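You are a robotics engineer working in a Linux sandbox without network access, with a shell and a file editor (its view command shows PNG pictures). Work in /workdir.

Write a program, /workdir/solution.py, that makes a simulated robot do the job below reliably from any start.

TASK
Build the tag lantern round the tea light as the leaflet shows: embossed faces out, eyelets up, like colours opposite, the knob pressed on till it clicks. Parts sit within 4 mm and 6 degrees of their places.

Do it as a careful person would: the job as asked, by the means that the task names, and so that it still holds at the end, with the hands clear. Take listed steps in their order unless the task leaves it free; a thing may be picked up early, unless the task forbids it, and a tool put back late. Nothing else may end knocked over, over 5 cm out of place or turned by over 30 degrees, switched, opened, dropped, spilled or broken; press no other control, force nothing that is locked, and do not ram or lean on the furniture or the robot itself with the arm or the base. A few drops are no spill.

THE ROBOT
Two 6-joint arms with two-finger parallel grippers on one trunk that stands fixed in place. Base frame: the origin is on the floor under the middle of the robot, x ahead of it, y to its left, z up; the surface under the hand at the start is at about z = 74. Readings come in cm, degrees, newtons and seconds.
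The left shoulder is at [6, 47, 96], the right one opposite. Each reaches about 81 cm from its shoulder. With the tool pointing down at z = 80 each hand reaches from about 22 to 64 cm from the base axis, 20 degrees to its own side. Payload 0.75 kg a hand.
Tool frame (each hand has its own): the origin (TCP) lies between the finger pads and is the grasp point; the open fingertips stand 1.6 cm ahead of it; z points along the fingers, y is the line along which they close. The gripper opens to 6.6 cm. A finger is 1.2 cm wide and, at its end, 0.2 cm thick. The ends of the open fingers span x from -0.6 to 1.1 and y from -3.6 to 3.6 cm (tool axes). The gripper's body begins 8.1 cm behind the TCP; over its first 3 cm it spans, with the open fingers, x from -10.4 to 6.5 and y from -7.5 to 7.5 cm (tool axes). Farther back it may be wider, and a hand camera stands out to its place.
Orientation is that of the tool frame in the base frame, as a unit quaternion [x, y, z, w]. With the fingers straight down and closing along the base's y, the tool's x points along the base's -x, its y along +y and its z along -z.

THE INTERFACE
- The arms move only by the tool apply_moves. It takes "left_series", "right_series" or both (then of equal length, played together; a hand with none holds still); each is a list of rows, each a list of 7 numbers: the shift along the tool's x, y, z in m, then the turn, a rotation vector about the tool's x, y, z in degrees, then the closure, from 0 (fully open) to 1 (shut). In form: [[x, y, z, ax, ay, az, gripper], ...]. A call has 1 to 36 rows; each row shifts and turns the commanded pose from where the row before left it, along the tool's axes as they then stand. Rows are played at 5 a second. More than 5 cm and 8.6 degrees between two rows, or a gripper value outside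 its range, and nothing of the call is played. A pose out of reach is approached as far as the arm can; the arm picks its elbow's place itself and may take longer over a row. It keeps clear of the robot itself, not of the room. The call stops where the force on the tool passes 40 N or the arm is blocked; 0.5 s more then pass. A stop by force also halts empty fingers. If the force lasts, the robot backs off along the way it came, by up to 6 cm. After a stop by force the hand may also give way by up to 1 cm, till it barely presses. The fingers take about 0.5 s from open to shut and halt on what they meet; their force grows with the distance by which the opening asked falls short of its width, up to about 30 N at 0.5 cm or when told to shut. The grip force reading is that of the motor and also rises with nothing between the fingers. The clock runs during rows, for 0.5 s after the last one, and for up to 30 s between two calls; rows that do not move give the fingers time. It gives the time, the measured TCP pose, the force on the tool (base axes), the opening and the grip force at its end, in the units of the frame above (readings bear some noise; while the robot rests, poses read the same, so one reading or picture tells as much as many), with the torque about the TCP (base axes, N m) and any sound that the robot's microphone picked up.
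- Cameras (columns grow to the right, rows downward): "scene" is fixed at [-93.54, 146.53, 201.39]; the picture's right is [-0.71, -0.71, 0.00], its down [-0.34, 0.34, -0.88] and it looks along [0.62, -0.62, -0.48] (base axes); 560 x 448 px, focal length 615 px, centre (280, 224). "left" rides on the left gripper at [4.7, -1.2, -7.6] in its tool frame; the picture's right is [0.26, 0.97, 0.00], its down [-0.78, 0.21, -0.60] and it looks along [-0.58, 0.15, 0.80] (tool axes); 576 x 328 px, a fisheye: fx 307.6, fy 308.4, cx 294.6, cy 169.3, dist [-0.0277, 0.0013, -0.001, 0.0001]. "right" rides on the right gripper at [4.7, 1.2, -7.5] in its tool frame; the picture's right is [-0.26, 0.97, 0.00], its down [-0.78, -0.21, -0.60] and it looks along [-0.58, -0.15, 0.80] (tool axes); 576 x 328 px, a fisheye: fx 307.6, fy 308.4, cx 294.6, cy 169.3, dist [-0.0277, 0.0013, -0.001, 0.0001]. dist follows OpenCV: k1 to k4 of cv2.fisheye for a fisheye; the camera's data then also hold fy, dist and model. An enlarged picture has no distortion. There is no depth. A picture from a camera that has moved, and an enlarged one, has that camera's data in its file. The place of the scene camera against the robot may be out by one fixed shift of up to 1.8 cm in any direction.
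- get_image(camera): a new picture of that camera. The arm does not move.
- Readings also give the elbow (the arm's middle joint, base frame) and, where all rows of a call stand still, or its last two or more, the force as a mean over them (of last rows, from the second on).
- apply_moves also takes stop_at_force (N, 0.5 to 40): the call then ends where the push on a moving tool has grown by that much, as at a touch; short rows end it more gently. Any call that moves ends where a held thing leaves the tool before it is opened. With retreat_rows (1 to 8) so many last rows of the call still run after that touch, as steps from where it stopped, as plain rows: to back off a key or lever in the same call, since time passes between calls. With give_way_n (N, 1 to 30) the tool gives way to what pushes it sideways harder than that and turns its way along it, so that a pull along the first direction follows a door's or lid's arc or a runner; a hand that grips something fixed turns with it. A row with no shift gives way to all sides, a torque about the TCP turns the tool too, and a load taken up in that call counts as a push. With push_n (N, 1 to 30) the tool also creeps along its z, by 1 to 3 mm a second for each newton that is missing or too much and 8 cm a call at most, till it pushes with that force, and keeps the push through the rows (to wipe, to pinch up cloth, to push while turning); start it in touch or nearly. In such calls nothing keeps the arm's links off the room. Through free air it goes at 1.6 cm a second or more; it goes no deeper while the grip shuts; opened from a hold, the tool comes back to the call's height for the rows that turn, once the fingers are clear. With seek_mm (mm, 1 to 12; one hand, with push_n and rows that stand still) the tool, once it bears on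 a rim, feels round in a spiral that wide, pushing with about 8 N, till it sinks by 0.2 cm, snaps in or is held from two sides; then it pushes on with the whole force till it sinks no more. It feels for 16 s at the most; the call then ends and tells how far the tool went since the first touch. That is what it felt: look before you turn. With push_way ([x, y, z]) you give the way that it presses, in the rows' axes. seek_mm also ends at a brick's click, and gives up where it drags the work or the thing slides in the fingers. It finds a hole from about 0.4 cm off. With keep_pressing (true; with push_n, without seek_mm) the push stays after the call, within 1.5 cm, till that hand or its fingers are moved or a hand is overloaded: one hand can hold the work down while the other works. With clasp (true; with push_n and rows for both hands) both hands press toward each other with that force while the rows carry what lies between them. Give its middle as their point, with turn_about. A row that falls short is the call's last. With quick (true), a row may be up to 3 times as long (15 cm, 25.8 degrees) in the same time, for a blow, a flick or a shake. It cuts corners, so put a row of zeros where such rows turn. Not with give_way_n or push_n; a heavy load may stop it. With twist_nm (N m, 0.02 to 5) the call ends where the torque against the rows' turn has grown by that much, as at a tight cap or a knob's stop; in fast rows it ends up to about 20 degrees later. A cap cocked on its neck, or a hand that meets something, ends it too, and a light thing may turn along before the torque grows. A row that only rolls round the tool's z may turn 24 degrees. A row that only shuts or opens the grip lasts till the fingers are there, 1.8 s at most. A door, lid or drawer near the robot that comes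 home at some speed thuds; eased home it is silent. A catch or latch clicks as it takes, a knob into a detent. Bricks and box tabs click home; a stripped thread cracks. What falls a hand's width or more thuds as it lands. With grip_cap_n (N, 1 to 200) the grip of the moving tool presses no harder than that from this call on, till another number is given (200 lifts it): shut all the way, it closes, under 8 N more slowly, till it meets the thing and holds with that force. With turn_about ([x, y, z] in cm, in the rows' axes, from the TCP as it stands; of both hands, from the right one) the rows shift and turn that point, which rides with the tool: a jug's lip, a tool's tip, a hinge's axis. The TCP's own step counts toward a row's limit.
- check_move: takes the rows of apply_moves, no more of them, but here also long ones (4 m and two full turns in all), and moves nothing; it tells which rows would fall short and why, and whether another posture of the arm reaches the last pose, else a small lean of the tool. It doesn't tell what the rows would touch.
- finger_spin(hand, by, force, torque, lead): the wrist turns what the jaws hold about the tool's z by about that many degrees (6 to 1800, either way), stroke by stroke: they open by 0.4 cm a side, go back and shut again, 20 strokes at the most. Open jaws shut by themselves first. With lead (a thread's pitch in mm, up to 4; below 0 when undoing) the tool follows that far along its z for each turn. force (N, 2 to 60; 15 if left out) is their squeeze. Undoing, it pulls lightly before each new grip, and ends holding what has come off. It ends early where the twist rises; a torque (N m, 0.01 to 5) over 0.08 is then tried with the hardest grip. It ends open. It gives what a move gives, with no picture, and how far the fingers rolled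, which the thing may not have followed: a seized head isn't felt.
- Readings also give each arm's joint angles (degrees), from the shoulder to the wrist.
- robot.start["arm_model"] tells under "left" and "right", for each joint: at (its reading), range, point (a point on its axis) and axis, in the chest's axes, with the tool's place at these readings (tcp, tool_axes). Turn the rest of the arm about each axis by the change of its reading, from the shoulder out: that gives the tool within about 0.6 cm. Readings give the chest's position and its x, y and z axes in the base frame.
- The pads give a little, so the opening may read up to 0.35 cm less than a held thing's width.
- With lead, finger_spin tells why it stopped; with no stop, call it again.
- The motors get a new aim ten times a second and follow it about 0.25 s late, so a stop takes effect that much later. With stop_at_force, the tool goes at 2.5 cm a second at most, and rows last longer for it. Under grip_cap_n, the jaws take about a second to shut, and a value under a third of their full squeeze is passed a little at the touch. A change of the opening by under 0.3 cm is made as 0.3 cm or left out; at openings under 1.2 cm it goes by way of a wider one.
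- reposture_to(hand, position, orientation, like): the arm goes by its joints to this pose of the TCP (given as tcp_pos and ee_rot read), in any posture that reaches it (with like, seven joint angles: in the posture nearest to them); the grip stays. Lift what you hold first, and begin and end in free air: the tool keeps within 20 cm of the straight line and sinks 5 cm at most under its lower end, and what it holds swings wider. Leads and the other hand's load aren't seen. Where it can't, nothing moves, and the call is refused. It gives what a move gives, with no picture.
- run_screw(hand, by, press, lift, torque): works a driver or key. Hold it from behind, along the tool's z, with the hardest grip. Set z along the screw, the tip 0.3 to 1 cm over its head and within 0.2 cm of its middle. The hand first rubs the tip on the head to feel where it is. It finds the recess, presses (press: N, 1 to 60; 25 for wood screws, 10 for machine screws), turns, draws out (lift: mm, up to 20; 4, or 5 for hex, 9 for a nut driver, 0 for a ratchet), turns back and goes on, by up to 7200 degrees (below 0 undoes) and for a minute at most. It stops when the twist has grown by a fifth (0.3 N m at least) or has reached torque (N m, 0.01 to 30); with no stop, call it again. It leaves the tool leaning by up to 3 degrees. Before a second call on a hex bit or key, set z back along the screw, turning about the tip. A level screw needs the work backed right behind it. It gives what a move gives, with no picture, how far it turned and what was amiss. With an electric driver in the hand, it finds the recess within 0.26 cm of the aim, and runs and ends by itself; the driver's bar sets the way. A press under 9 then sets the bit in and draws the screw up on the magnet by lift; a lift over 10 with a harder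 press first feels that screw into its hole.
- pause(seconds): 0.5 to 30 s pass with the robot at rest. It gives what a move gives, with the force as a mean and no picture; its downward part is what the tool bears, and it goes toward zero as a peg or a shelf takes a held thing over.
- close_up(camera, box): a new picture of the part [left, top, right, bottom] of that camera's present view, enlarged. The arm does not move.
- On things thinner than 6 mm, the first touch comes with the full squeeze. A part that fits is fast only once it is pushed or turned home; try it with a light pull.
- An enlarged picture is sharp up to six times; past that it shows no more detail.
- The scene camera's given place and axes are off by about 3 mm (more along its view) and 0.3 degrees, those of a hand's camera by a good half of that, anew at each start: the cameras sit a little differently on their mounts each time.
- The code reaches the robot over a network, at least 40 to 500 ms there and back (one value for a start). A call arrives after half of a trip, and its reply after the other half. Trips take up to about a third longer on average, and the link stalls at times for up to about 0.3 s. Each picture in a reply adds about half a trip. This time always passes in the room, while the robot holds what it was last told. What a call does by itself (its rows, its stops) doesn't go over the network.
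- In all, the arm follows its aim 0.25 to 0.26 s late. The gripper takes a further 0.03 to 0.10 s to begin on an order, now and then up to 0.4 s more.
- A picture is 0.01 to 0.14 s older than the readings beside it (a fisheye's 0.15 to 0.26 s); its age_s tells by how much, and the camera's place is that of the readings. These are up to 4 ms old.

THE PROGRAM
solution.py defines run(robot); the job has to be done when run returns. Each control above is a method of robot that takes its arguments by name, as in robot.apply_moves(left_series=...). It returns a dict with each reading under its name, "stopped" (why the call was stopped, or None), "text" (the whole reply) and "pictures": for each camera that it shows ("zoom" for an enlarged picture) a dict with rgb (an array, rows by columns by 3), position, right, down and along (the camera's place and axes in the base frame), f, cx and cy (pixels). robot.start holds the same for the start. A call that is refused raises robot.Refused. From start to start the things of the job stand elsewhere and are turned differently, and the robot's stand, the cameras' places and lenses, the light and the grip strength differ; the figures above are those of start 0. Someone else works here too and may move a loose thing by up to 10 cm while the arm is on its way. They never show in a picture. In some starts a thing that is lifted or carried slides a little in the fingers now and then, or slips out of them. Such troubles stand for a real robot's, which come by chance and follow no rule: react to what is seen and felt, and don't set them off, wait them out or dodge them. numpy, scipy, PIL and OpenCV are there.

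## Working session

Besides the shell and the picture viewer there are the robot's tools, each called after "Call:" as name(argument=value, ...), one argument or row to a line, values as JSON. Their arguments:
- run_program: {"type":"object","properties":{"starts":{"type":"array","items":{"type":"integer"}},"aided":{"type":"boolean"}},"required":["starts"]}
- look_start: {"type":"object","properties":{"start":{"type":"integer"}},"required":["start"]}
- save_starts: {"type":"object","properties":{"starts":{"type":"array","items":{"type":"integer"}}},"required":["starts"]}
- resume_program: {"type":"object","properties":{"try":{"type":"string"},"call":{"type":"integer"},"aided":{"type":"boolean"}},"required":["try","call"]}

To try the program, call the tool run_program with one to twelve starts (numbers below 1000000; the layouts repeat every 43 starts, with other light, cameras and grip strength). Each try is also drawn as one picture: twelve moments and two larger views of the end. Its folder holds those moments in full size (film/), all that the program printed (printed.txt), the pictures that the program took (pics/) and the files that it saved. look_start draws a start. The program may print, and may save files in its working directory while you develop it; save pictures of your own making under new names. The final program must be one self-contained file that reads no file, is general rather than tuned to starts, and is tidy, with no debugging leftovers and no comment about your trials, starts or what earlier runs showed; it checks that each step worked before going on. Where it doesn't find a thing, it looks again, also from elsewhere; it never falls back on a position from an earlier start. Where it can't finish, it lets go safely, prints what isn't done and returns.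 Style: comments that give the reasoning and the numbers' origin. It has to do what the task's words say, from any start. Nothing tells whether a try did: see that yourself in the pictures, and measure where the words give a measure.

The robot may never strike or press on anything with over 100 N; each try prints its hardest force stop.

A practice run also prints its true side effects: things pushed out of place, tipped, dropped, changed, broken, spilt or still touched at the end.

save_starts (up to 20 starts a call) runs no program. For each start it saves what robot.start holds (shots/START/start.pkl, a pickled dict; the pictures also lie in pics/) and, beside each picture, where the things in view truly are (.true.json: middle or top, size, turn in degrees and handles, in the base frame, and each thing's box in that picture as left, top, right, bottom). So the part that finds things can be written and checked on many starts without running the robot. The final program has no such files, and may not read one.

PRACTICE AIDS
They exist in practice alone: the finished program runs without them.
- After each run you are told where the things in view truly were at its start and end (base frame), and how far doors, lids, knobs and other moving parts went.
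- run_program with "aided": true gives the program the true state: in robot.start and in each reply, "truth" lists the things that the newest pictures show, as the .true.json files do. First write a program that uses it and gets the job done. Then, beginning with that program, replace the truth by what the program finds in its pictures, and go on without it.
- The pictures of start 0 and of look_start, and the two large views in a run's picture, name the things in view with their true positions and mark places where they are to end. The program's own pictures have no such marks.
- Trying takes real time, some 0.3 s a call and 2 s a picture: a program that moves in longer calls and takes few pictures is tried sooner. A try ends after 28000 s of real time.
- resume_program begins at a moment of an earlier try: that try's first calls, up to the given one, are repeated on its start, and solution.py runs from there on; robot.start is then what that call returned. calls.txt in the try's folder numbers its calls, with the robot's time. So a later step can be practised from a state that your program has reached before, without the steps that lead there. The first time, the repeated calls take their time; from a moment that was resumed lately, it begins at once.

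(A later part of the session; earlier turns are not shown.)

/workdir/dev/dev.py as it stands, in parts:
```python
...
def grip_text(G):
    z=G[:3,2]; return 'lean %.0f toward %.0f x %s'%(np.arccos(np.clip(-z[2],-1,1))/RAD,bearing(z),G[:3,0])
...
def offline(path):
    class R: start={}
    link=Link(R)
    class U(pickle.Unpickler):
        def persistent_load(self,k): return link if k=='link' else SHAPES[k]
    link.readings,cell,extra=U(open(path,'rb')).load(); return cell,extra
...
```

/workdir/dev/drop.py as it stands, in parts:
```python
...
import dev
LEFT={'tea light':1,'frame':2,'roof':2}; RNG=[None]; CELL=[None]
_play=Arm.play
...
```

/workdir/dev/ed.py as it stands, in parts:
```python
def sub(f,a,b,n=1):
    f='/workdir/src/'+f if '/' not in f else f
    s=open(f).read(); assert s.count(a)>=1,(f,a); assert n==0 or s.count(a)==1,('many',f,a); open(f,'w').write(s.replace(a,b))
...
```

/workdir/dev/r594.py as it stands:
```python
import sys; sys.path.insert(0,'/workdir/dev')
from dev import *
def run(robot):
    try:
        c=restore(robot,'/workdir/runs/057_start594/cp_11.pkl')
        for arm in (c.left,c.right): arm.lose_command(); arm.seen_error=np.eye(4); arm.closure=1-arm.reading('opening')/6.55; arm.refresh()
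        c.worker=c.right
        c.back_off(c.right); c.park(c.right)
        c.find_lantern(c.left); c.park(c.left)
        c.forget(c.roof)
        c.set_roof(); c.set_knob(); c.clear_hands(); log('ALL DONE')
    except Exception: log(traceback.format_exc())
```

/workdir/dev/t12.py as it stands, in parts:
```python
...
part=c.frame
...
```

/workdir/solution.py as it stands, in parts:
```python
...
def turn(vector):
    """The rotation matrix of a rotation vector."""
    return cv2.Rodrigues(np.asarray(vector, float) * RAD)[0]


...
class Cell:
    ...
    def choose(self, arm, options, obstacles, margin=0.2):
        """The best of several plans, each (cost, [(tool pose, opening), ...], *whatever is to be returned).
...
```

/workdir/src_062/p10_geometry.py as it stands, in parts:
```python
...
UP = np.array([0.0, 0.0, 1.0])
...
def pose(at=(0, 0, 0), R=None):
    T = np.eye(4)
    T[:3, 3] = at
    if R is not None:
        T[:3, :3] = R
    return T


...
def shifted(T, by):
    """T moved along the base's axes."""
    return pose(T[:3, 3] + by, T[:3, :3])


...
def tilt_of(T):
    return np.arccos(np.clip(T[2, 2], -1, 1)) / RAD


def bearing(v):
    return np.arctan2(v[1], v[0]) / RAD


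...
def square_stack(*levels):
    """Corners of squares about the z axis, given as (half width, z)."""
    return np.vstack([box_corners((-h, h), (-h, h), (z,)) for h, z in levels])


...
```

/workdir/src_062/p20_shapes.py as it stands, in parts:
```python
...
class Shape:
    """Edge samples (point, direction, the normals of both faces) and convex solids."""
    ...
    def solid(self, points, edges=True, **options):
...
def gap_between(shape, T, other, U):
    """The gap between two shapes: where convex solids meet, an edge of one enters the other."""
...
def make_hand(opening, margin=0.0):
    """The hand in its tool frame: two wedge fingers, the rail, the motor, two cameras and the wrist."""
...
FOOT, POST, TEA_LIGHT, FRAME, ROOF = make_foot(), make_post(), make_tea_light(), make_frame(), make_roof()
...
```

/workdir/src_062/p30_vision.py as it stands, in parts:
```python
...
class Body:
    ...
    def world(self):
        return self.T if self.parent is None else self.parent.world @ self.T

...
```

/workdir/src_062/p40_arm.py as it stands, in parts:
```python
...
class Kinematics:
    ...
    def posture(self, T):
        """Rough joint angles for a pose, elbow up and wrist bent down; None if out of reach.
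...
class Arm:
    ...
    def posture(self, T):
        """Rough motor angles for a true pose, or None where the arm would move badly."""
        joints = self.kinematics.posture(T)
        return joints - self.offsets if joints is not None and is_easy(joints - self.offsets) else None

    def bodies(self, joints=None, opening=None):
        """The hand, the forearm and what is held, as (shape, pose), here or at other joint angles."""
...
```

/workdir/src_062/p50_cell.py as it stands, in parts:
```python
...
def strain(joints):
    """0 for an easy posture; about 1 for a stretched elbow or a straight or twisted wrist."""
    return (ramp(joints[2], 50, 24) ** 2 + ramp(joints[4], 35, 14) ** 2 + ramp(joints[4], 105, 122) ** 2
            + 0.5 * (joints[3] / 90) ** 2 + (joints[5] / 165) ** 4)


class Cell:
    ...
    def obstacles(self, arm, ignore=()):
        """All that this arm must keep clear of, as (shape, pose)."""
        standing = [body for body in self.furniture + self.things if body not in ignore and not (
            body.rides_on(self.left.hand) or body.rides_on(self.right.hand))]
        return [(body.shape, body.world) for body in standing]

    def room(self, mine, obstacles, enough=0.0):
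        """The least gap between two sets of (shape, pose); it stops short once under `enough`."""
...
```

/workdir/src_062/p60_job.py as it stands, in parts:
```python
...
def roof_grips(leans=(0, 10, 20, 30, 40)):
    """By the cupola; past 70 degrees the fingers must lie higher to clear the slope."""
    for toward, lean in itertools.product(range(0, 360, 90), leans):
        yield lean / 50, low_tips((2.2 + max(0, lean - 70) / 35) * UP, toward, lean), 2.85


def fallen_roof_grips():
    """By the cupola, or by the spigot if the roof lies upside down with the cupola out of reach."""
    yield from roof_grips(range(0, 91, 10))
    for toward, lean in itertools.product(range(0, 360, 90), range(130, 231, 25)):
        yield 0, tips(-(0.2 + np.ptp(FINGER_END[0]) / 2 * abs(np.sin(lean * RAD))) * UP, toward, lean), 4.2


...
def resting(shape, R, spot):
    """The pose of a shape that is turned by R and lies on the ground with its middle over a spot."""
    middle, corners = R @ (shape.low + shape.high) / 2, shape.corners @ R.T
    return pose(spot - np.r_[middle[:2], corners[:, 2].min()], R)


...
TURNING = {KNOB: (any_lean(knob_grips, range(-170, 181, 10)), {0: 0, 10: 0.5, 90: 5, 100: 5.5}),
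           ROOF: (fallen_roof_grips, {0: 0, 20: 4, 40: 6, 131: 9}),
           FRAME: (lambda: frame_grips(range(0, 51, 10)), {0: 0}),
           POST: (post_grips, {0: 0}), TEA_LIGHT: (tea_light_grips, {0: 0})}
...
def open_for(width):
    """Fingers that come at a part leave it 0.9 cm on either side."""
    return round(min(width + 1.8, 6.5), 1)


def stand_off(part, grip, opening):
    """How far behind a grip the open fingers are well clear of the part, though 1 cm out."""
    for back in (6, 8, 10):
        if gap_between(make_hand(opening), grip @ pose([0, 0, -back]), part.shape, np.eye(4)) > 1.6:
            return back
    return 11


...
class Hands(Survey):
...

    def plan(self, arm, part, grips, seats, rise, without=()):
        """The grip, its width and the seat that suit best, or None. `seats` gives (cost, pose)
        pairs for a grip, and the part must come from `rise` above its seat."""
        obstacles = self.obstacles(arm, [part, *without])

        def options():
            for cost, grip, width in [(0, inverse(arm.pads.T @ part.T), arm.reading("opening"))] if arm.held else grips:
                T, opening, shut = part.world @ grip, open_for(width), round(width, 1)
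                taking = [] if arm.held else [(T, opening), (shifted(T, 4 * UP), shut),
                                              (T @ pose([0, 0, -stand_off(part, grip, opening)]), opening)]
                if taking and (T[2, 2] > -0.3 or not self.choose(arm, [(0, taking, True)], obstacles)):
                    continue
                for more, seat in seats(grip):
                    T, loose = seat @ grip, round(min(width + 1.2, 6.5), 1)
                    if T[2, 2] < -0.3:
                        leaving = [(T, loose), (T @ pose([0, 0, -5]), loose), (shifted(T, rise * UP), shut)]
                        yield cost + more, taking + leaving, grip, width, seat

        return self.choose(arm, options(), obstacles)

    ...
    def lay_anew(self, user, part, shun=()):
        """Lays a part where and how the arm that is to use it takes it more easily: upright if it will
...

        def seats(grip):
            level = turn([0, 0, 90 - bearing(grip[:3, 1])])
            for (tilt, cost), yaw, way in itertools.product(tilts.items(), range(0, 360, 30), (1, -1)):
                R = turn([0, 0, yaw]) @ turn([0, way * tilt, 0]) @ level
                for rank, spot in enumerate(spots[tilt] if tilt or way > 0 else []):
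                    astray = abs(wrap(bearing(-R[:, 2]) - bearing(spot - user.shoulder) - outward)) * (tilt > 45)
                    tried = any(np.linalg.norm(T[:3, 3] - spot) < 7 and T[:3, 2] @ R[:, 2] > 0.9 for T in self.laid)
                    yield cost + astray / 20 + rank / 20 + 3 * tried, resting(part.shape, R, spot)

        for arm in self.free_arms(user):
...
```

```bash
cd /workdir/dev; cat > u2.py <<'E'
from dev import *
import load
class Done(Exception): pass
for n in (745,766,788,808,829,851,873,896,919,940,962):
    c,_=offline(f'/workdir/runs/063_start594/fail_{n}_plan.pkl'); part=c.roof; arm=c.right
    obs=c.obstacles(arm,[part])
    print(n,part.at,'axis bearing',round(bearing(part.world[:3,2])),'radial',round(bearing(part.at-arm.shoulder)))
    for cost,g,w in roof_grips((95,100,105)):
        T=part.world@g
        if T[2,2]>-0.7: continue
        o=open_for(w); so=stand_off(part,g,o)
        sts=[(T,o),(shifted(T,4*UP),w),(T@pose([0,0,-so]),o)]
        out=[]
        for U,op in sts:
            q=arm.posture(U)
            out.append('-' if q is None else '%.2f/%.1f'%(c.room([(make_hand(op),U),arm.bodies(q)[1]],obs,-9),strain(q)))
        print('   ',grip_text(T),so,out,'self gap %.2f shut %.2f'%(gap_between(make_hand(o),g,ROOF,np.eye(4)),gap_between(make_hand(3.1),g,Shape().solid(square_stack((4.3, 0), (4.3, 0.2), (1.47, 1.97))),np.eye(4))))
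    def grips():
        yield from roof_grips(range(0,101,10))
        yield from list(fallen_roof_grips())[40:]
    TURNING[ROOF]=(grips,TURNING[ROOF][1])
    def plan(arm,part,*a):
        r=Hands.plan.__closure__[0].cell_contents(c,arm,part,*a) if False else P0(c,arm,part,*a)
        if r is None: return None
        print('    PLAN',arm.side,'pick',grip_text(part.world@r[0]),'seat',grip_text(r[2]@r[0]),r[2][:3,3],'tilt',round(tilt_of(r[2]))); raise Done
    P0=[x.cell_contents for x in Hands.plan.__closure__ if getattr(x.cell_contents,'__name__','')=='plan'][0]
    c.plan=plan
    try: c.lay_anew(arm,part)
    except Done: pass
    except Trouble as t: print('    ',t)
E
time python u2.py
```

```text
745 [ 47.3  -52.    77.49] axis bearing -84 radial -7
    lean 36 toward 96 x [-0.09  0.8   0.59] 6 ['-', '-', '-'] self gap 0.35 shut 0.23
    lean 31 toward 96 x [-0.09  0.85  0.52] 6 ['-', '-6.48/0.1', '-'] self gap 0.23 shut 0.19
    lean 26 toward 96 x [-0.1   0.89  0.44] 6 ['-6.48/0.0', '-6.48/0.0', '-6.50/0.0'] self gap -0.05 shut -0.05
    PLAN right pick lean 24 toward -84 x [ 0.1  -0.91  0.41] seat lean 24 toward 150 x [-0.79  0.46  0.41] [ 46.49 -47.64  77.38] tilt 131
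766 [ 46.67 -47.55  77.41] axis bearing 151 radial -1
    lean 36 toward -30 x [ 0.71 -0.4   0.59] 6 ['0.88/0.8', '3.78/0.6', '2.02/0.5'] self gap 0.35 shut 0.23
    lean 31 toward -30 x [ 0.75 -0.42  0.52] 6 ['0.83/0.9', '4.82/0.6', '2.79/0.5'] self gap 0.23 shut 0.19
    lean 26 toward -31 x [ 0.78 -0.44  0.44] 6 ['0.77/0.8', '4.78/0.6', '3.14/0.4'] self gap -0.05 shut -0.05
    PLAN right pick lean 31 toward -30 x [ 0.75 -0.42  0.52] seat lean 60 toward -90 x [ 0.    0.5  -0.87] [ 48.38 -45.91  76.76] tilt 40
788 [ 37.45 -32.71  78.21] axis bearing 151 radial 24
    lean 36 toward -29 x [ 0.71 -0.39  0.59] 6 ['-4.26/0.3', '-2.74/0.2', '-4.40/0.2'] self gap 0.35 shut 0.23
    lean 31 toward -29 x [ 0.75 -0.41  0.52] 6 ['-3.54/0.3', '-2.20/0.2', '-2.67/0.2'] self gap 0.23 shut 0.19
    lean 26 toward -29 x [ 0.79 -0.44  0.44] 6 ['-2.64/0.2', '-1.45/0.2', '-1.00/0.1'] self gap -0.05 shut -0.05
    PLAN right pick lean 1 toward -36 x [-0.87  0.49 -0.02] seat lean 1 toward -30 x [-0.87  0.5  -0.02] [ 40.49 -47.64  77.38] tilt 131
808 [ 40.47 -47.56  77.4 ] axis bearing 150 radial -1
    lean 36 toward -31 x [ 0.7  -0.4   0.59] 6 ['-1.07/0.8', '-1.07/0.7', '-2.78/0.5'] self gap 0.35 shut 0.23
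    lean 31 toward -31 x [ 0.74 -0.43  0.52] 6 ['-0.69/0.9', '-0.41/0.7', '-1.70/0.5'] self gap 0.23 shut 0.19
    lean 26 toward -31 x [ 0.78 -0.45  0.44] 6 ['-0.17/1.0', '0.48/0.7', '-0.75/0.5'] self gap -0.05 shut -0.05
    PLAN right pick lean 1 toward -45 x [-0.87  0.5  -0.02] seat lean 1 toward 30 x [-0.87 -0.5  -0.02] [ 37.49 -31.36  78.2 ] tilt 131
829 [ 37.58 -31.52  78.23] axis bearing -149 radial 26
    lean 36 toward 30 x [0.7  0.41 0.58] 6 ['-', '-', '-'] self gap 0.35 shut 0.23
    lean 31 toward 30 x [0.74 0.44 0.51] 6 ['-', '-', '-'] self gap 0.23 shut 0.19
    lean 26 toward 30 x [0.78 0.46 0.43] 6 ['-', '-', '-'] self gap -0.05 shut -0.05
    PLAN right pick lean 1 toward 15 x [-0.86 -0.51 -0.01] seat lean 1 toward -30 x [-0.87  0.5  -0.02] [ 37.49 -32.64  78.2 ] tilt 131
851 [ 37.38 -32.64  78.22] axis bearing 150 radial 25
    lean 36 toward -31 x [ 0.7  -0.4   0.59] 6 ['-4.15/0.3', '-2.79/0.2', '-4.36/0.2'] self gap 0.35 shut 0.23
    lean 31 toward -31 x [ 0.74 -0.43  0.52] 6 ['-3.50/0.2', '-2.11/0.2', '-2.74/0.2'] self gap 0.23 shut 0.19
    lean 26 toward -31 x [ 0.78 -0.45  0.44] 6 ['-2.55/0.2', '-1.39/0.2', '-1.07/0.1'] self gap -0.05 shut -0.05
    PLAN right pick lean 1 toward -48 x [ 0.86 -0.5   0.02] seat lean 1 toward -90 x [ 0.   -1.    0.02] [ 48.38 -48.28  77.38] tilt 131
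873 [ 48.23 -47.9   77.38] axis bearing 90 radial -1
    lean 37 toward -90 x [ 0.  -0.8  0.6] 6 ['-0.88/0.1', '2.26/0.1', '2.79/0.1'] self gap 0.35 shut 0.23
    lean 32 toward -90 x [ 0.   -0.85  0.52] 6 ['0.15/0.1', '3.59/0.1', '3.87/0.1'] self gap 0.23 shut 0.19
    lean 27 toward -90 x [ 0.   -0.89  0.45] 6 ['0.72/0.1', '3.97/0.1', '3.02/0.1'] self gap -0.05 shut -0.05
    PLAN right pick lean 2 toward -99 x [ 0.   -1.    0.03] seat lean 1 toward -90 x [-0.   -1.    0.02] [ 42.38 -48.28  77.38] tilt 131
896 [ 42.43 -48.19  77.38] axis bearing 91 radial -2
    lean 37 toward -90 x [ 0.01 -0.8   0.6 ] 6 ['0.83/0.1', '2.41/0.1', '3.00/0.1'] self gap 0.35 shut 0.23
    lean 32 toward -90 x [ 0.01 -0.85  0.52] 6 ['0.77/0.1', '3.46/0.1', '4.08/0.1'] self gap 0.23 shut 0.19
    lean 27 toward -90 x [ 0.01 -0.89  0.45] 6 ['0.72/0.1', '4.72/0.1', '3.06/0.1'] self gap -0.05 shut -0.05
    PLAN right pick lean 32 toward -90 x [ 0.01 -0.85  0.52] seat lean 60 toward -90 x [ 0.    0.5  -0.87] [ 48.38 -45.91  76.76] tilt 40
919 [ 36.29 -48.3   77.49] axis bearing 91 radial -2
    lean 37 toward -90 x [ 0.01 -0.8   0.6 ] 6 ['0.93/0.1', '3.84/0.1', '3.63/0.1'] self gap 0.35 shut 0.23
    lean 32 toward -90 x [ 0.01 -0.85  0.52] 6 ['0.88/0.1', '4.13/0.1', '4.19/0.1'] self gap 0.23 shut 0.19
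    lean 27 toward -90 x [ 0.01 -0.89  0.45] 6 ['0.82/0.1', '4.12/0.1', '3.17/0.1'] self gap -0.05 shut -0.05
    PLAN right pick lean 32 toward -90 x [ 0.01 -0.85  0.52] seat lean 60 toward -90 x [ 0.    0.5  -0.87] [ 48.38 -45.91  76.76] tilt 40
940 [ 36.49 -33.26  78.37] axis bearing 85 radial 24
    lean 36 toward -89 x [-0.06 -0.81  0.59] 6 ['0.91/0.0', '0.91/0.0', '-1.41/0.0'] self gap 0.35 shut 0.23
    lean 31 toward -89 x [-0.06 -0.86  0.52] 6 ['0.88/0.0', '0.18/0.0', '-1.60/0.0'] self gap 0.23 shut 0.19
    lean 26 toward -88 x [-0.06 -0.9   0.44] 6 ['0.83/0.0', '0.75/0.0', '-0.66/0.0'] self gap -0.05 shut -0.05
    PLAN right pick lean 24 toward 82 x [0.02 0.91 0.41] seat lean 24 toward 150 x [-0.79  0.46  0.41] [ 37.49 -32.64  78.2 ] tilt 131
962 [ 37.5  -32.71  78.21] axis bearing 150 radial 24
    lean 36 toward -30 x [ 0.7  -0.4   0.59] 6 ['-4.10/0.3', '-2.72/0.2', '-4.30/0.2'] self gap 0.35 shut 0.23
    lean 31 toward -30 x [ 0.75 -0.42  0.52] 6 ['-3.43/0.3', '-2.05/0.2', '-2.65/0.2'] self gap 0.23 shut 0.19
    lean 26 toward -30 x [ 0.78 -0.44  0.44] 6 ['-2.48/0.2', '-1.30/0.2', '-0.98/0.1'] self gap -0.05 shut -0.05
    PLAN right pick lean 1 toward -38 x [-0.87  0.5  -0.02] seat lean 1 toward -30 x [-0.87  0.5  -0.02] [ 37.49 -32.64  78.2 ] tilt 131
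real	0m7.000s
user	0m7.078s
sys	0m0.064s
```

```bash
cd /workdir/dev; PYTHONPATH=. python - <<'E'
from ed import *
sub('p60_job.py','yield from roof_grips(range(0, 91, 10))','yield from roof_grips(range(0, 101, 10))')
sub('p60_job.py','''    def plan(self, arm, part, grips, seats, rise, without=()):
''','''    def approach(self, arm, part, lying, grip, width, obstacles):
        """The hand's stations for taking a part that is `lying` in a pose, or None if one of them isn't free."""
        T, opening = lying @ grip, open_for(width)
        if T[2, 2] > -0.3:
            return None
        stations = [(T, opening), (shifted(T, 4 * UP), round(width, 1)),
                    (T @ pose([0, 0, -stand_off(part, grip, opening)]), opening)]
        return stations if self.choose(arm, [(0, stations, True)], obstacles) else None

    def plan(self, arm, part, grips, seats, rise, without=()):
''')
sub('p60_job.py','''                T, opening, shut = part.world @ grip, open_for(width), round(width, 1)
                taking = [] if arm.held else [(T, opening), (shifted(T, 4 * UP), shut),
                                              (T @ pose([0, 0, -stand_off(part, grip, opening)]), opening)]
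                if taking and (T[2, 2] > -0.3 or not self.choose(arm, [(0, taking, True)], obstacles)):
                    continue
''','''                taking = [] if arm.held else self.approach(arm, part, part.world, grip, width, obstacles)
                if taking is None:
                    continue
''')
sub('p60_job.py','(shifted(T, rise * UP), shut)]','(shifted(T, rise * UP), round(width, 1))]')
sub('p60_job.py','''        def seats(grip):
            level = turn(''','''        def offers_cupola(T):
            """A roof that stays upside down must then be free for the one grip that can turn it over."""
            return tilt_of(part.world) > 100 and any(
                self.approach(user, part, T, grip, width, self.obstacles(user, [part]))
                for _, grip, width in roof_grips([100]))

        def seats(grip):
            level = turn(''')
sub('p60_job.py','''                    yield cost + astray / 20 + rank / 20 + 3 * tried, resting(part.shape, R, spot)
''','''                    seat = resting(part.shape, R, spot)
                    if tilt < 131 or offers_cupola(seat):
                        yield cost + astray / 20 + rank / 20 + 3 * tried, seat
''')
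E
awk 'length>120' ../src/p*.py; sed -i '/^    def grips():/,/TURNING\[ROOF\]=/d; /for cost,g,w in roof_grips/,/self gap/d' u2.py; time python u2.py; cd ..; cp dev/r594.py solution.py
```

```text
745 [ 47.3  -52.    77.49] axis bearing -84 radial -7
    PLAN right pick lean 24 toward -84 x [ 0.1  -0.91  0.41] seat lean 24 toward 150 x [-0.79  0.46  0.41] [ 46.49 -47.64  77.38] tilt 131
766 [ 46.67 -47.55  77.41] axis bearing 151 radial -1
    PLAN right pick lean 31 toward -30 x [ 0.75 -0.42  0.52] seat lean 60 toward -90 x [ 0.    0.5  -0.87] [ 48.38 -45.91  76.76] tilt 40
788 [ 37.45 -32.71  78.21] axis bearing 151 radial 24
    PLAN right pick lean 1 toward -36 x [ 0.87 -0.49  0.02] seat lean 1 toward -60 x [ 0.5  -0.87  0.02] [ 40.02 -48.11  77.38] tilt 131
808 [ 40.47 -47.56  77.4 ] axis bearing 150 radial -1
    PLAN right pick lean 1 toward -45 x [ 0.87 -0.5   0.02] seat lean 1 toward -90 x [ 0.   -1.    0.02] [ 48.38 -48.28  77.38] tilt 131
829 [ 37.58 -31.52  78.23] axis bearing -149 radial 26
    PLAN right pick lean 1 toward 15 x [-0.86 -0.51 -0.01] seat lean 1 toward -30 x [-0.87  0.5  -0.02] [ 49.49 -47.64  77.38] tilt 131
851 [ 37.38 -32.64  78.22] axis bearing 150 radial 25
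    PLAN right pick lean 1 toward -48 x [ 0.86 -0.5   0.02] seat lean 1 toward -90 x [ 0.   -1.    0.02] [ 48.38 -48.28  77.38] tilt 131
873 [ 48.23 -47.9   77.38] axis bearing 90 radial -1
    PLAN right pick lean 2 toward -99 x [ 0.   -1.    0.03] seat lean 1 toward -90 x [-0.   -1.    0.02] [ 42.38 -48.28  77.38] tilt 131
896 [ 42.43 -48.19  77.38] axis bearing 91 radial -2
    PLAN right pick lean 32 toward -90 x [ 0.01 -0.85  0.52] seat lean 60 toward -90 x [ 0.    0.5  -0.87] [ 48.38 -45.91  76.76] tilt 40
919 [ 36.29 -48.3   77.49] axis bearing 91 radial -2
    PLAN right pick lean 32 toward -90 x [ 0.01 -0.85  0.52] seat lean 60 toward -90 x [ 0.    0.5  -0.87] [ 48.38 -45.91  76.76] tilt 40
940 [ 36.49 -33.26  78.37] axis bearing 85 radial 24
    PLAN right pick lean 24 toward 82 x [0.02 0.91 0.41] seat lean 24 toward -150 x [-0.79 -0.46  0.41] [ 46.49 -46.36  77.38] tilt 131
962 [ 37.5  -32.71  78.21] axis bearing 150 radial 24
    PLAN right pick lean 1 toward -38 x [-0.87  0.5  -0.02] seat lean 1 toward -30 x [-0.87  0.5  -0.02] [ 49.49 -47.64  77.38] tilt 131
real	0m42.201s
user	0m41.854s
sys	0m0.139s
```

Call:
resume_program(
  try="056_start594",
  call=588,
  aided=true,
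)

```text
start 594: the program ran to its end; ended at 1505 s after 261 calls; force stops 0; side effects: none; picture: runs/064_start594/film.png
truly, at the start (base frame, cm): lantern foot middle [53.0, 1.7, 75.1], turned -7.0 degrees; battery tea light middle [48.5, 21.5, 76.6], turned -44.0 degrees; grooved post middle [56.1, 32.9, 81.5], turned -96.0 degrees; grooved post middle [55.5, 27.0, 81.5], turned -96.0 degrees; grooved post middle [54.9, 21.0, 81.5], turned -96.0 degrees; grooved post middle [54.3, 15.0, 81.5], turned -96.0 degrees; pink pierced tag middle [48.0, -20.2, 80.2], turned -91.0 degrees; teal pierced tag middle [47.9, -31.2, 80.2], turned -91.0 degrees; pink pierced tag middle [53.9, -31.3, 80.2], turned -91.0 degrees; teal pierced tag middle [54.0, -20.3, 80.2], turned -91.0 degrees; lantern top frame middle [46.0, 31.7, 76.1], turned -24.0 degrees; copper roof middle [34.7, -15.2, 77.5], turned 159.0 degrees; roof knob middle [48.4, -37.1, 75.9], turned 85.0 degrees; lantern tag board middle [44.0, -25.7, 75.5], turned -91.0 degrees; lantern post board middle [46.7, 24.8, 75.1], turned -96.0 degrees
truly, at the end (base frame, cm): lantern foot middle [34.8, -5.6, 75.1], turned 9.0 degrees; grooved post middle [31.2, -2.9, 81.3], turned -171.0 degrees; grooved post middle [37.4, -2.0, 81.3], turned -171.0 degrees; grooved post middle [32.2, -9.2, 81.3], turned -171.0 degrees; grooved post middle [38.4, -8.2, 81.3], turned -171.0 degrees; teal pierced tag middle [35.3, -8.7, 81.6], turned 9.0 degrees; pink pierced tag middle [31.7, -6.1, 81.6], turned -81.0 degrees; teal pierced tag middle [34.3, -2.4, 81.6], turned -171.0 degrees; lantern top frame middle [34.8, -5.6, 87.7], turned -171.0 degrees; copper roof middle [34.9, -5.5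, 90.0], turned 99.0 degrees; roof knob middle [34.9, -5.5, 92.9], turned 98.0 degrees; lantern tag board middle [43.4, -25.8, 75.5], turned -91.0 degrees; lantern post board middle [46.0, 24.8, 75.1], turned -96.0 degrees
```

```bash
cd /workdir; cp solution_062.py solution.py; d=$(ls -d runs/064_*); grep -v -E "settled|touchy|examine|bear |inspect False" $d/log.txt | cut -c1-230 | head -60
```

```text
 676    7s foot [  0.91 523.  ] foot at [35.22 -5.29 75.1 ] yaw 10 tilt 0.0 | err [0.42 0.31 0.  ] yaw 1 true tilt 0
 742  103s inspect True [  0.82 264.  ] roof at [ 47.52 -53.22  76.43] yaw 7 tilt 131.5 | err [0.72 0.38 0.23] yaw 2 true tilt 131
 742  103s plan NONE roof
 742  103s plan NONE roof
 742  108s plan right roof pick lean 23 toward -85 x [ 0.11 -0.91  0.4 ] seat lean 24 toward 150 x [-0.79  0.46  0.41] [ 46.49 -47.64  77.38] tilt 131 q [  6.  29. 107. -32.  51. -72.] [-6. 41. 84.  9. 80. 17.]
 749  119s   at grip [  0.99 237.  ] roof at [ 47.57 -53.15  76.35] yaw 6 tilt 130.9 | err [0.77 0.45 0.15] yaw 1 true tilt 131
 750  119s took [  0.47 237.  ] open 4.15 F [1.8, 1.4, 5.1] roof at [ 47.66 -53.16  76.35] yaw 6 tilt 131.1 | err [0.76 0.44 0.15] yaw 1 true tilt 131
 755  127s set down roof at [ 45.49 -46.97  76.23] yaw -120 tilt 131.1 | err [0.89 0.03 0.03] yaw 1 true tilt 131 F [-7.7, 0.9, 4.2]
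 762  152s inspect True [  0.48 520.  ] roof at [ 45.44 -46.88  76.34] yaw 150 tilt 131.3 | err [0.74 0.22 0.14] yaw 1 true tilt 131
 762  152s plan NONE roof
 762  152s plan NONE roof
 762  155s plan right roof pick lean 41 toward -30 x [ 0.65 -0.37  0.66] seat lean 70 toward -90 x [ 0.    0.34 -0.94] [ 42.38 -46.42  75.66] tilt 20 q [  17.   25.  138. -114.   34.  -27.] [ 28.  46. 102. -56.  89. 150.]
 770  166s   at grip [  0.78 499.  ] roof at [ 45.55 -46.73  76.29] yaw 149 tilt 131.1 | err [0.85 0.37 0.09] yaw 0 true tilt 131
 774  168s took [  0.62 499.  ] open 2.9 F [1.6, 0.6, -0.5] roof at [ 45.6  -46.69  76.25] yaw 149 tilt 131.1 | err [0.9  0.31 0.05] yaw 0 true tilt 131
 780  179s set down roof at [ 42.37 -46.96  76.85] yaw 90 tilt 20.2 | err [ 0.77  0.54 -0.35] yaw 1 true tilt 21 F [-3.7, -2.5, 2.8]
 788  189s inspect True [  0.27 520.  ] roof at [ 42.2  -46.31  76.59] yaw 90 tilt 0.2 | err [ 0.6   0.29 -0.01] yaw 1 true tilt 0
 788  189s plan right roof pick lean 0 toward -130 x [-1.  0.  0.] seat lean 0 toward -108 x [-0.99 -0.17  0.  ] [35.22 -5.29 88.2 ] tilt 0 q [  1.  21. 117.  -1.  44.  -1.] [55. 33. 67. -1. 81. 42.]
 795  195s   at grip [  0.86 520.  ] roof at [ 42.27 -46.31  76.52] yaw 90 tilt 0.2 | err [ 0.67  0.29 -0.08] yaw 1 true tilt 0
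 798  197s took [  0.79 520.  ] open 2.9 F [3.9, 1.6, 0.0] roof at [ 42.27 -46.31  76.44] yaw 90 tilt 0.4 | err [ 0.67  0.29 -0.16] yaw 1 true tilt 0
 807  215s   side 0.92 foot at [35.09 -5.28 75.1 ] yaw 10 tilt 0.0 | err [0.29 0.32 0.  ] yaw 1 true tilt 0
 809  218s   measure rel [-0.56 -0.36  0.51] [ 0.5  1.  -0.2] own/side 0.94/520 0.67/422 sup [0.0, 0.0, 0.9, 0.23, 0.88, 0.95, 0.82] pads [-0.   -0.   -0.04] [-0.1 -0.   0.1] tops []
 809  218s   check frame [  0.95 466.  ] tilt 0.0 frame at [35.13 -5.31 87.7 ] yaw -80 tilt 0.0 | err [0.23 0.29 0.  ] yaw 1 true tilt 0
 812  223s   side 0.80 foot at [35.05 -5.12 75.1 ] yaw 9 tilt 0.0 | err [0.25 0.48 0.  ] yaw 0 true tilt 0
 814  227s   measure rel [-0.59 -0.31  0.01] [-3.5 -3.6  0.2] own/side 0.97/520 0.66/520 sup [0.0, 0.0, 0.78, 1.0, 0.75, 0.87, 0.82] pads [ 0.   -0.   -0.04] [-0.1 -0.1  0.1] tops []
 821  238s   side 0.92 foot at [35.01 -5.37 75.1 ] yaw 9 tilt 0.0 | err [0.21 0.23 0.  ] yaw 0 true tilt 0
 823  240s   measure rel [ 0.59 -0.28  0.35] [-1.3 -0.7 -0.1] own/side 0.95/520 0.70/434 sup [0.99, 0.0, 0.85, 0.5, 0.88, 0.96, 0.84] pads [-0.   -0.   -0.04] [-0.1 -0.1  0.1] tops []
 823  241s   check frame [  0.96 501.  ] tilt 0.0 frame at [35.07 -5.39 87.7 ] yaw -80 tilt 0.0 | err [0.27 0.21 0.  ] yaw 1 true tilt 0
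 826  244s   side 0.87 foot at [34.98 -5.38 75.1 ] yaw 9 tilt 0.0 | err [0.18 0.22 0.  ] yaw 0 true tilt 0
 828  246s   measure rel [ 0.15 -0.06  0.15] [-3.4 -3.7 -0.1] own/side 0.97/520 0.56/520 sup [0.39, 0.0, 0.84, 0.39, 0.88, 0.86, 0.77] pads [ 0.   -0.   -0.04] [-0.1 -0.1  0.1] tops []
 841  260s   side 0.78 foot at [34.85 -5.41 75.1 ] yaw 10 tilt 0.0 | err [0.05 0.19 0.  ] yaw 1 true tilt 0
 843  262s confirm True [ 0.06 -0.08 -0.  ] [ 0.2 -0.  -0. ] [   0.76 1036.  ] roof at [35.02 -5.36 89.77] yaw 100 tilt 0.3 | err [ 0.12  0.14 -0.23] yaw 1 true tilt 0
 843  262s == checkpoint 12
 858  283s inspect True [ 0.75 98.  ] knob at [ 48.45 -36.89  75.92] yaw -1 tilt 0.1 | err [0.55 0.41 0.02] yaw 3 true tilt 0
 858  283s plan right knob pick lean 0 toward -101 x [-0.02 -1.    0.  ] seat lean 0 toward -121 x [ 0.17 -0.99  0.  ] [34.96 -5.43 92.9 ] tilt 0 q [ 14.  33.  99.  -1.  50. -78.] [ 55.  32.  65.  -1.  85. -47.]
 865  289s   at grip [ 0.97 66.  ] knob at [ 48.5  -36.93  75.91] yaw -1 tilt 0.3 | err [0.6  0.37 0.01] yaw 3 true tilt 0
 866  290s took [ 0.15 56.  ] open 1.85 F [-2.1, 0.3, 1.2] knob at [ 48.42 -36.89  75.9 ] yaw -2 tilt 0.6 | err [ 0.62  0.31 -0.  ] yaw 2 true tilt 0
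 875  309s   side 0.58 foot at [34.96 -5.37 75.1 ] yaw 10 tilt 0.0 | err [0.16 0.23 0.  ] yaw 1 true tilt 0
 877  312s   measure rel [-0.44 -0.24  0.92] [-0.5 -0.3  0. ] own/side 0.98/60 0.74/98 sup [0.88, 0.0, 0.0, 0.0, 0.0, 0.95, 0.7, 0.83] pads [0.   0.01 0.02] [ 0.2 -0.3  0. ] tops []
 881  317s   side 0.63 foot at [34.96 -5.38 75.1 ] yaw 10 tilt 0.0 | err [0.16 0.22 0.  ] yaw 1 true tilt 0
 883  320s   measure rel [ 0.14 -0.12  0.27] [-0.3 -0.3 -0.1] own/side 0.96/60 0.94/98 sup [0.71, 0.0, 0.0, 0.0, 0.0, 0.89, 0.71, 0.95] pads [0.   0.01 0.02] [ 0.4 -0.2  0.3] tops []
 899  331s   lined up [[0.5, -0.9]] rel [ 0.06 -0.07  0.44] [ 0.1 -0.4 -0.1]
 900  332s   dipped rel [ 0.08 -0.13 -0.3 ] [-0.6 -0.1 -0.1] F [-1.5, -2.7, 1.0]
 905  339s   side 0.55 foot at [34.91 -5.45 75.1 ] yaw 10 tilt 0.0 | err [0.11 0.15 0.  ] yaw 1 true tilt 0
 907  342s confirm True [0.01 0.   0.13] [-0.2 -0.9 -0.6] [  0.84 204.  ] knob at [34.94 -5.41 93.06] yaw 9 tilt 1.2 | err [0.04 0.09 0.06] yaw 1 true tilt 0
 907  342s == checkpoint 13
 932  375s ALL DONE
```

```bash
cd /workdir; sed 's/^def run(robot):/_g=TURNING[ROOF][0]\nTURNING[ROOF]=(lambda:(g for g in _g() if not 75<tilt_of(g[1]@pose(R=turn([180,0,0])))<95),TURNING[ROOF][1])\ndef run(robot):/; s/c.set_roof(); c.set_knob(); c.clear_hands()/c.set_roof(); c.clear_hands()/' dev/r594.py > solution.py; cat solution.py
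```

```text
import sys; sys.path.insert(0,'/workdir/dev')
from dev import *
_g=TURNING[ROOF][0]
TURNING[ROOF]=(lambda:(g for g in _g() if not 75<tilt_of(g[1]@pose(R=turn([180,0,0])))<95),TURNING[ROOF][1])
def run(robot):
    try:
        c=restore(robot,'/workdir/runs/057_start594/cp_11.pkl')
        for arm in (c.left,c.right): arm.lose_command(); arm.seen_error=np.eye(4); arm.closure=1-arm.reading('opening')/6.55; arm.refresh()
        c.worker=c.right
        c.back_off(c.right); c.park(c.right)
        c.find_lantern(c.left); c.park(c.left)
        c.forget(c.roof)
        c.set_roof(); c.clear_hands(); log('ALL DONE')
    except Exception: log(traceback.format_exc())
```

Call:
resume_program(
  try="056_start594",
  call=588,
  aided=true,
)

```text
start 594: the program ran to its end; ended at 1349 s after 164 calls; force stops 0; side effects: none; picture: runs/065_start594/film.png
truly, at the start (base frame, cm): lantern foot middle [53.0, 1.7, 75.1], turned -7.0 degrees; battery tea light middle [48.5, 21.5, 76.6], turned -44.0 degrees; grooved post middle [56.1, 32.9, 81.5], turned -96.0 degrees; grooved post middle [55.5, 27.0, 81.5], turned -96.0 degrees; grooved post middle [54.9, 21.0, 81.5], turned -96.0 degrees; grooved post middle [54.3, 15.0, 81.5], turned -96.0 degrees; pink pierced tag middle [48.0, -20.2, 80.2], turned -91.0 degrees; teal pierced tag middle [47.9, -31.2, 80.2], turned -91.0 degrees; pink pierced tag middle [53.9, -31.3, 80.2], turned -91.0 degrees; teal pierced tag middle [54.0, -20.3, 80.2], turned -91.0 degrees; lantern top frame middle [46.0, 31.7, 76.1], turned -24.0 degrees; copper roof middle [34.7, -15.2, 77.5], turned 159.0 degrees; roof knob middle [48.4, -37.1, 75.9], turned 85.0 degrees; lantern tag board middle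 [44.0, -25.7, 75.5], turned -91.0 degrees; lantern post board middle [46.7, 24.8, 75.1], turned -96.0 degrees
truly, at the end (base frame, cm): lantern foot middle [34.8, -5.6, 75.1], turned 9.0 degrees; grooved post middle [31.2, -3.0, 81.3], turned -171.0 degrees; grooved post middle [37.4, -2.0, 81.3], turned -171.0 degrees; grooved post middle [32.2, -9.2, 81.3], turned -171.0 degrees; grooved post middle [38.4, -8.2, 81.3], turned -171.0 degrees; teal pierced tag middle [35.3, -8.7, 81.6], turned 9.0 degrees; pink pierced tag middle [31.7, -6.1, 81.6], turned -81.0 degrees; teal pierced tag middle [34.3, -2.4, 81.6], turned -171.0 degrees; lantern top frame middle [34.8, -5.6, 87.7], turned -171.0 degrees; copper roof middle [34.8, -5.7, 90.0], turned 99.0 degrees; roof knob middle [47.9, -37.3, 75.9], turned 86.0 degrees; lantern tag board middle [43.4, -25.8, 75.5], turned -91.0 degrees; lantern post board middle [46.0, 24.8, 75.1], turned -96.0 degrees
```

```bash
cd /workdir; cp solution_062.py solution.py; d=$(ls -d runs/065_*); grep -E "plan|took|set down|inspect True|RECOVER|confirm|DONE|Trace" $d/log.txt | cut -c1-230 | head -60
```

```text
 745  119s inspect True [  0.71 303.  ] roof at [ 47.47 -53.16  76.4 ] yaw 7 tilt 131.7 | err [0.67 0.44 0.2 ] yaw 2 true tilt 131
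 745  119s plan NONE roof
 745  119s plan NONE roof
 745  123s plan right roof pick lean 23 toward -83 x [ 0.11 -0.91  0.4 ] seat lean 24 toward 150 x [-0.79  0.46  0.41] [ 46.49 -47.64  77.38] tilt 131 q [  6.  28. 108. -33.  50. -71.] [-6. 41. 84.  9. 80. 17.]
 755  138s took [  0.57 230.  ] open 4.14 F [-2.8, 0.1, 1.3] roof at [ 47.45 -53.15  76.32] yaw 6 tilt 131.0 | err [0.75 0.55 0.12] yaw 0 true tilt 131
 760  145s set down roof at [ 45.47 -47.04  76.18] yaw -120 tilt 131.0 | err [ 0.87  0.06 -0.02] yaw -0 true tilt 131 F [-3.5, 1.0, 2.6]
 767  170s inspect True [  0.56 520.  ] roof at [ 45.44 -46.96  76.35] yaw 60 tilt 131.2 | err [0.74 0.14 0.15] yaw 1 true tilt 131
 767  170s plan NONE roof
 767  170s plan NONE roof
 767  173s plan right roof pick lean 31 toward -30 x [ 0.74 -0.42  0.52] seat lean 60 toward -90 x [ 0.    0.5  -0.87] [ 48.38 -45.91  76.76] tilt 40 q [ 13.  22. 134. -91.  23. -54.] [ 22.  45.  92. -55.  84. 138.]
 780  183s took [  0.36 479.  ] open 2.9 F [2.5, -0.2, -0.1] roof at [ 45.65 -46.74  76.3 ] yaw 60 tilt 131.3 | err [0.95 0.26 0.1 ] yaw 1 true tilt 131
 786  195s set down roof at [ 48.36 -46.86  77.88] yaw -180 tilt 40.1 | err [ 0.76  0.64 -0.32] yaw 0 true tilt 41 F [-5.3, -1.2, 4.9]
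 794  206s inspect True [  0.33 520.  ] roof at [ 49.1  -44.51  76.59] yaw 81 tilt 0.2 | err [ 0.6   0.39 -0.01] yaw 1 true tilt 0
 794  206s plan right roof pick lean 0 toward -74 x [-0.99  0.15 -0.  ] seat lean 0 toward -51 x [-0.99 -0.17 -0.  ] [35.23 -5.3  88.2 ] tilt 0 q [  3.  31. 100.  -1.  52.   9.] [55. 33. 67. -1. 82. 42.]
 803  212s took [  0.69 520.  ] open 2.9 F [5.9, -0.1, 0.4] roof at [ 49.2  -44.51  76.48] yaw 82 tilt 0.2 | err [ 0.7   0.29 -0.12] yaw 2 true tilt 0
 833  253s confirm True [-0.07  0.13  0.01] [ 0.1 -0.3 -0.1] [   0.63 1040.  ] roof at [35.37 -5.54 89.77] yaw 100 tilt 0.2 | err [ 0.57  0.16 -0.23] yaw 1 true tilt 0
 835  258s ALL DONE
```

```bash
cd /workdir; sed -i "s/LEFT={'tea light':1,'frame':2,'roof':2}/LEFT={'frame':2,'roof':3}/" dev/drop.py; cp dev/drop.py solution.py
```

```text
(no output)
```

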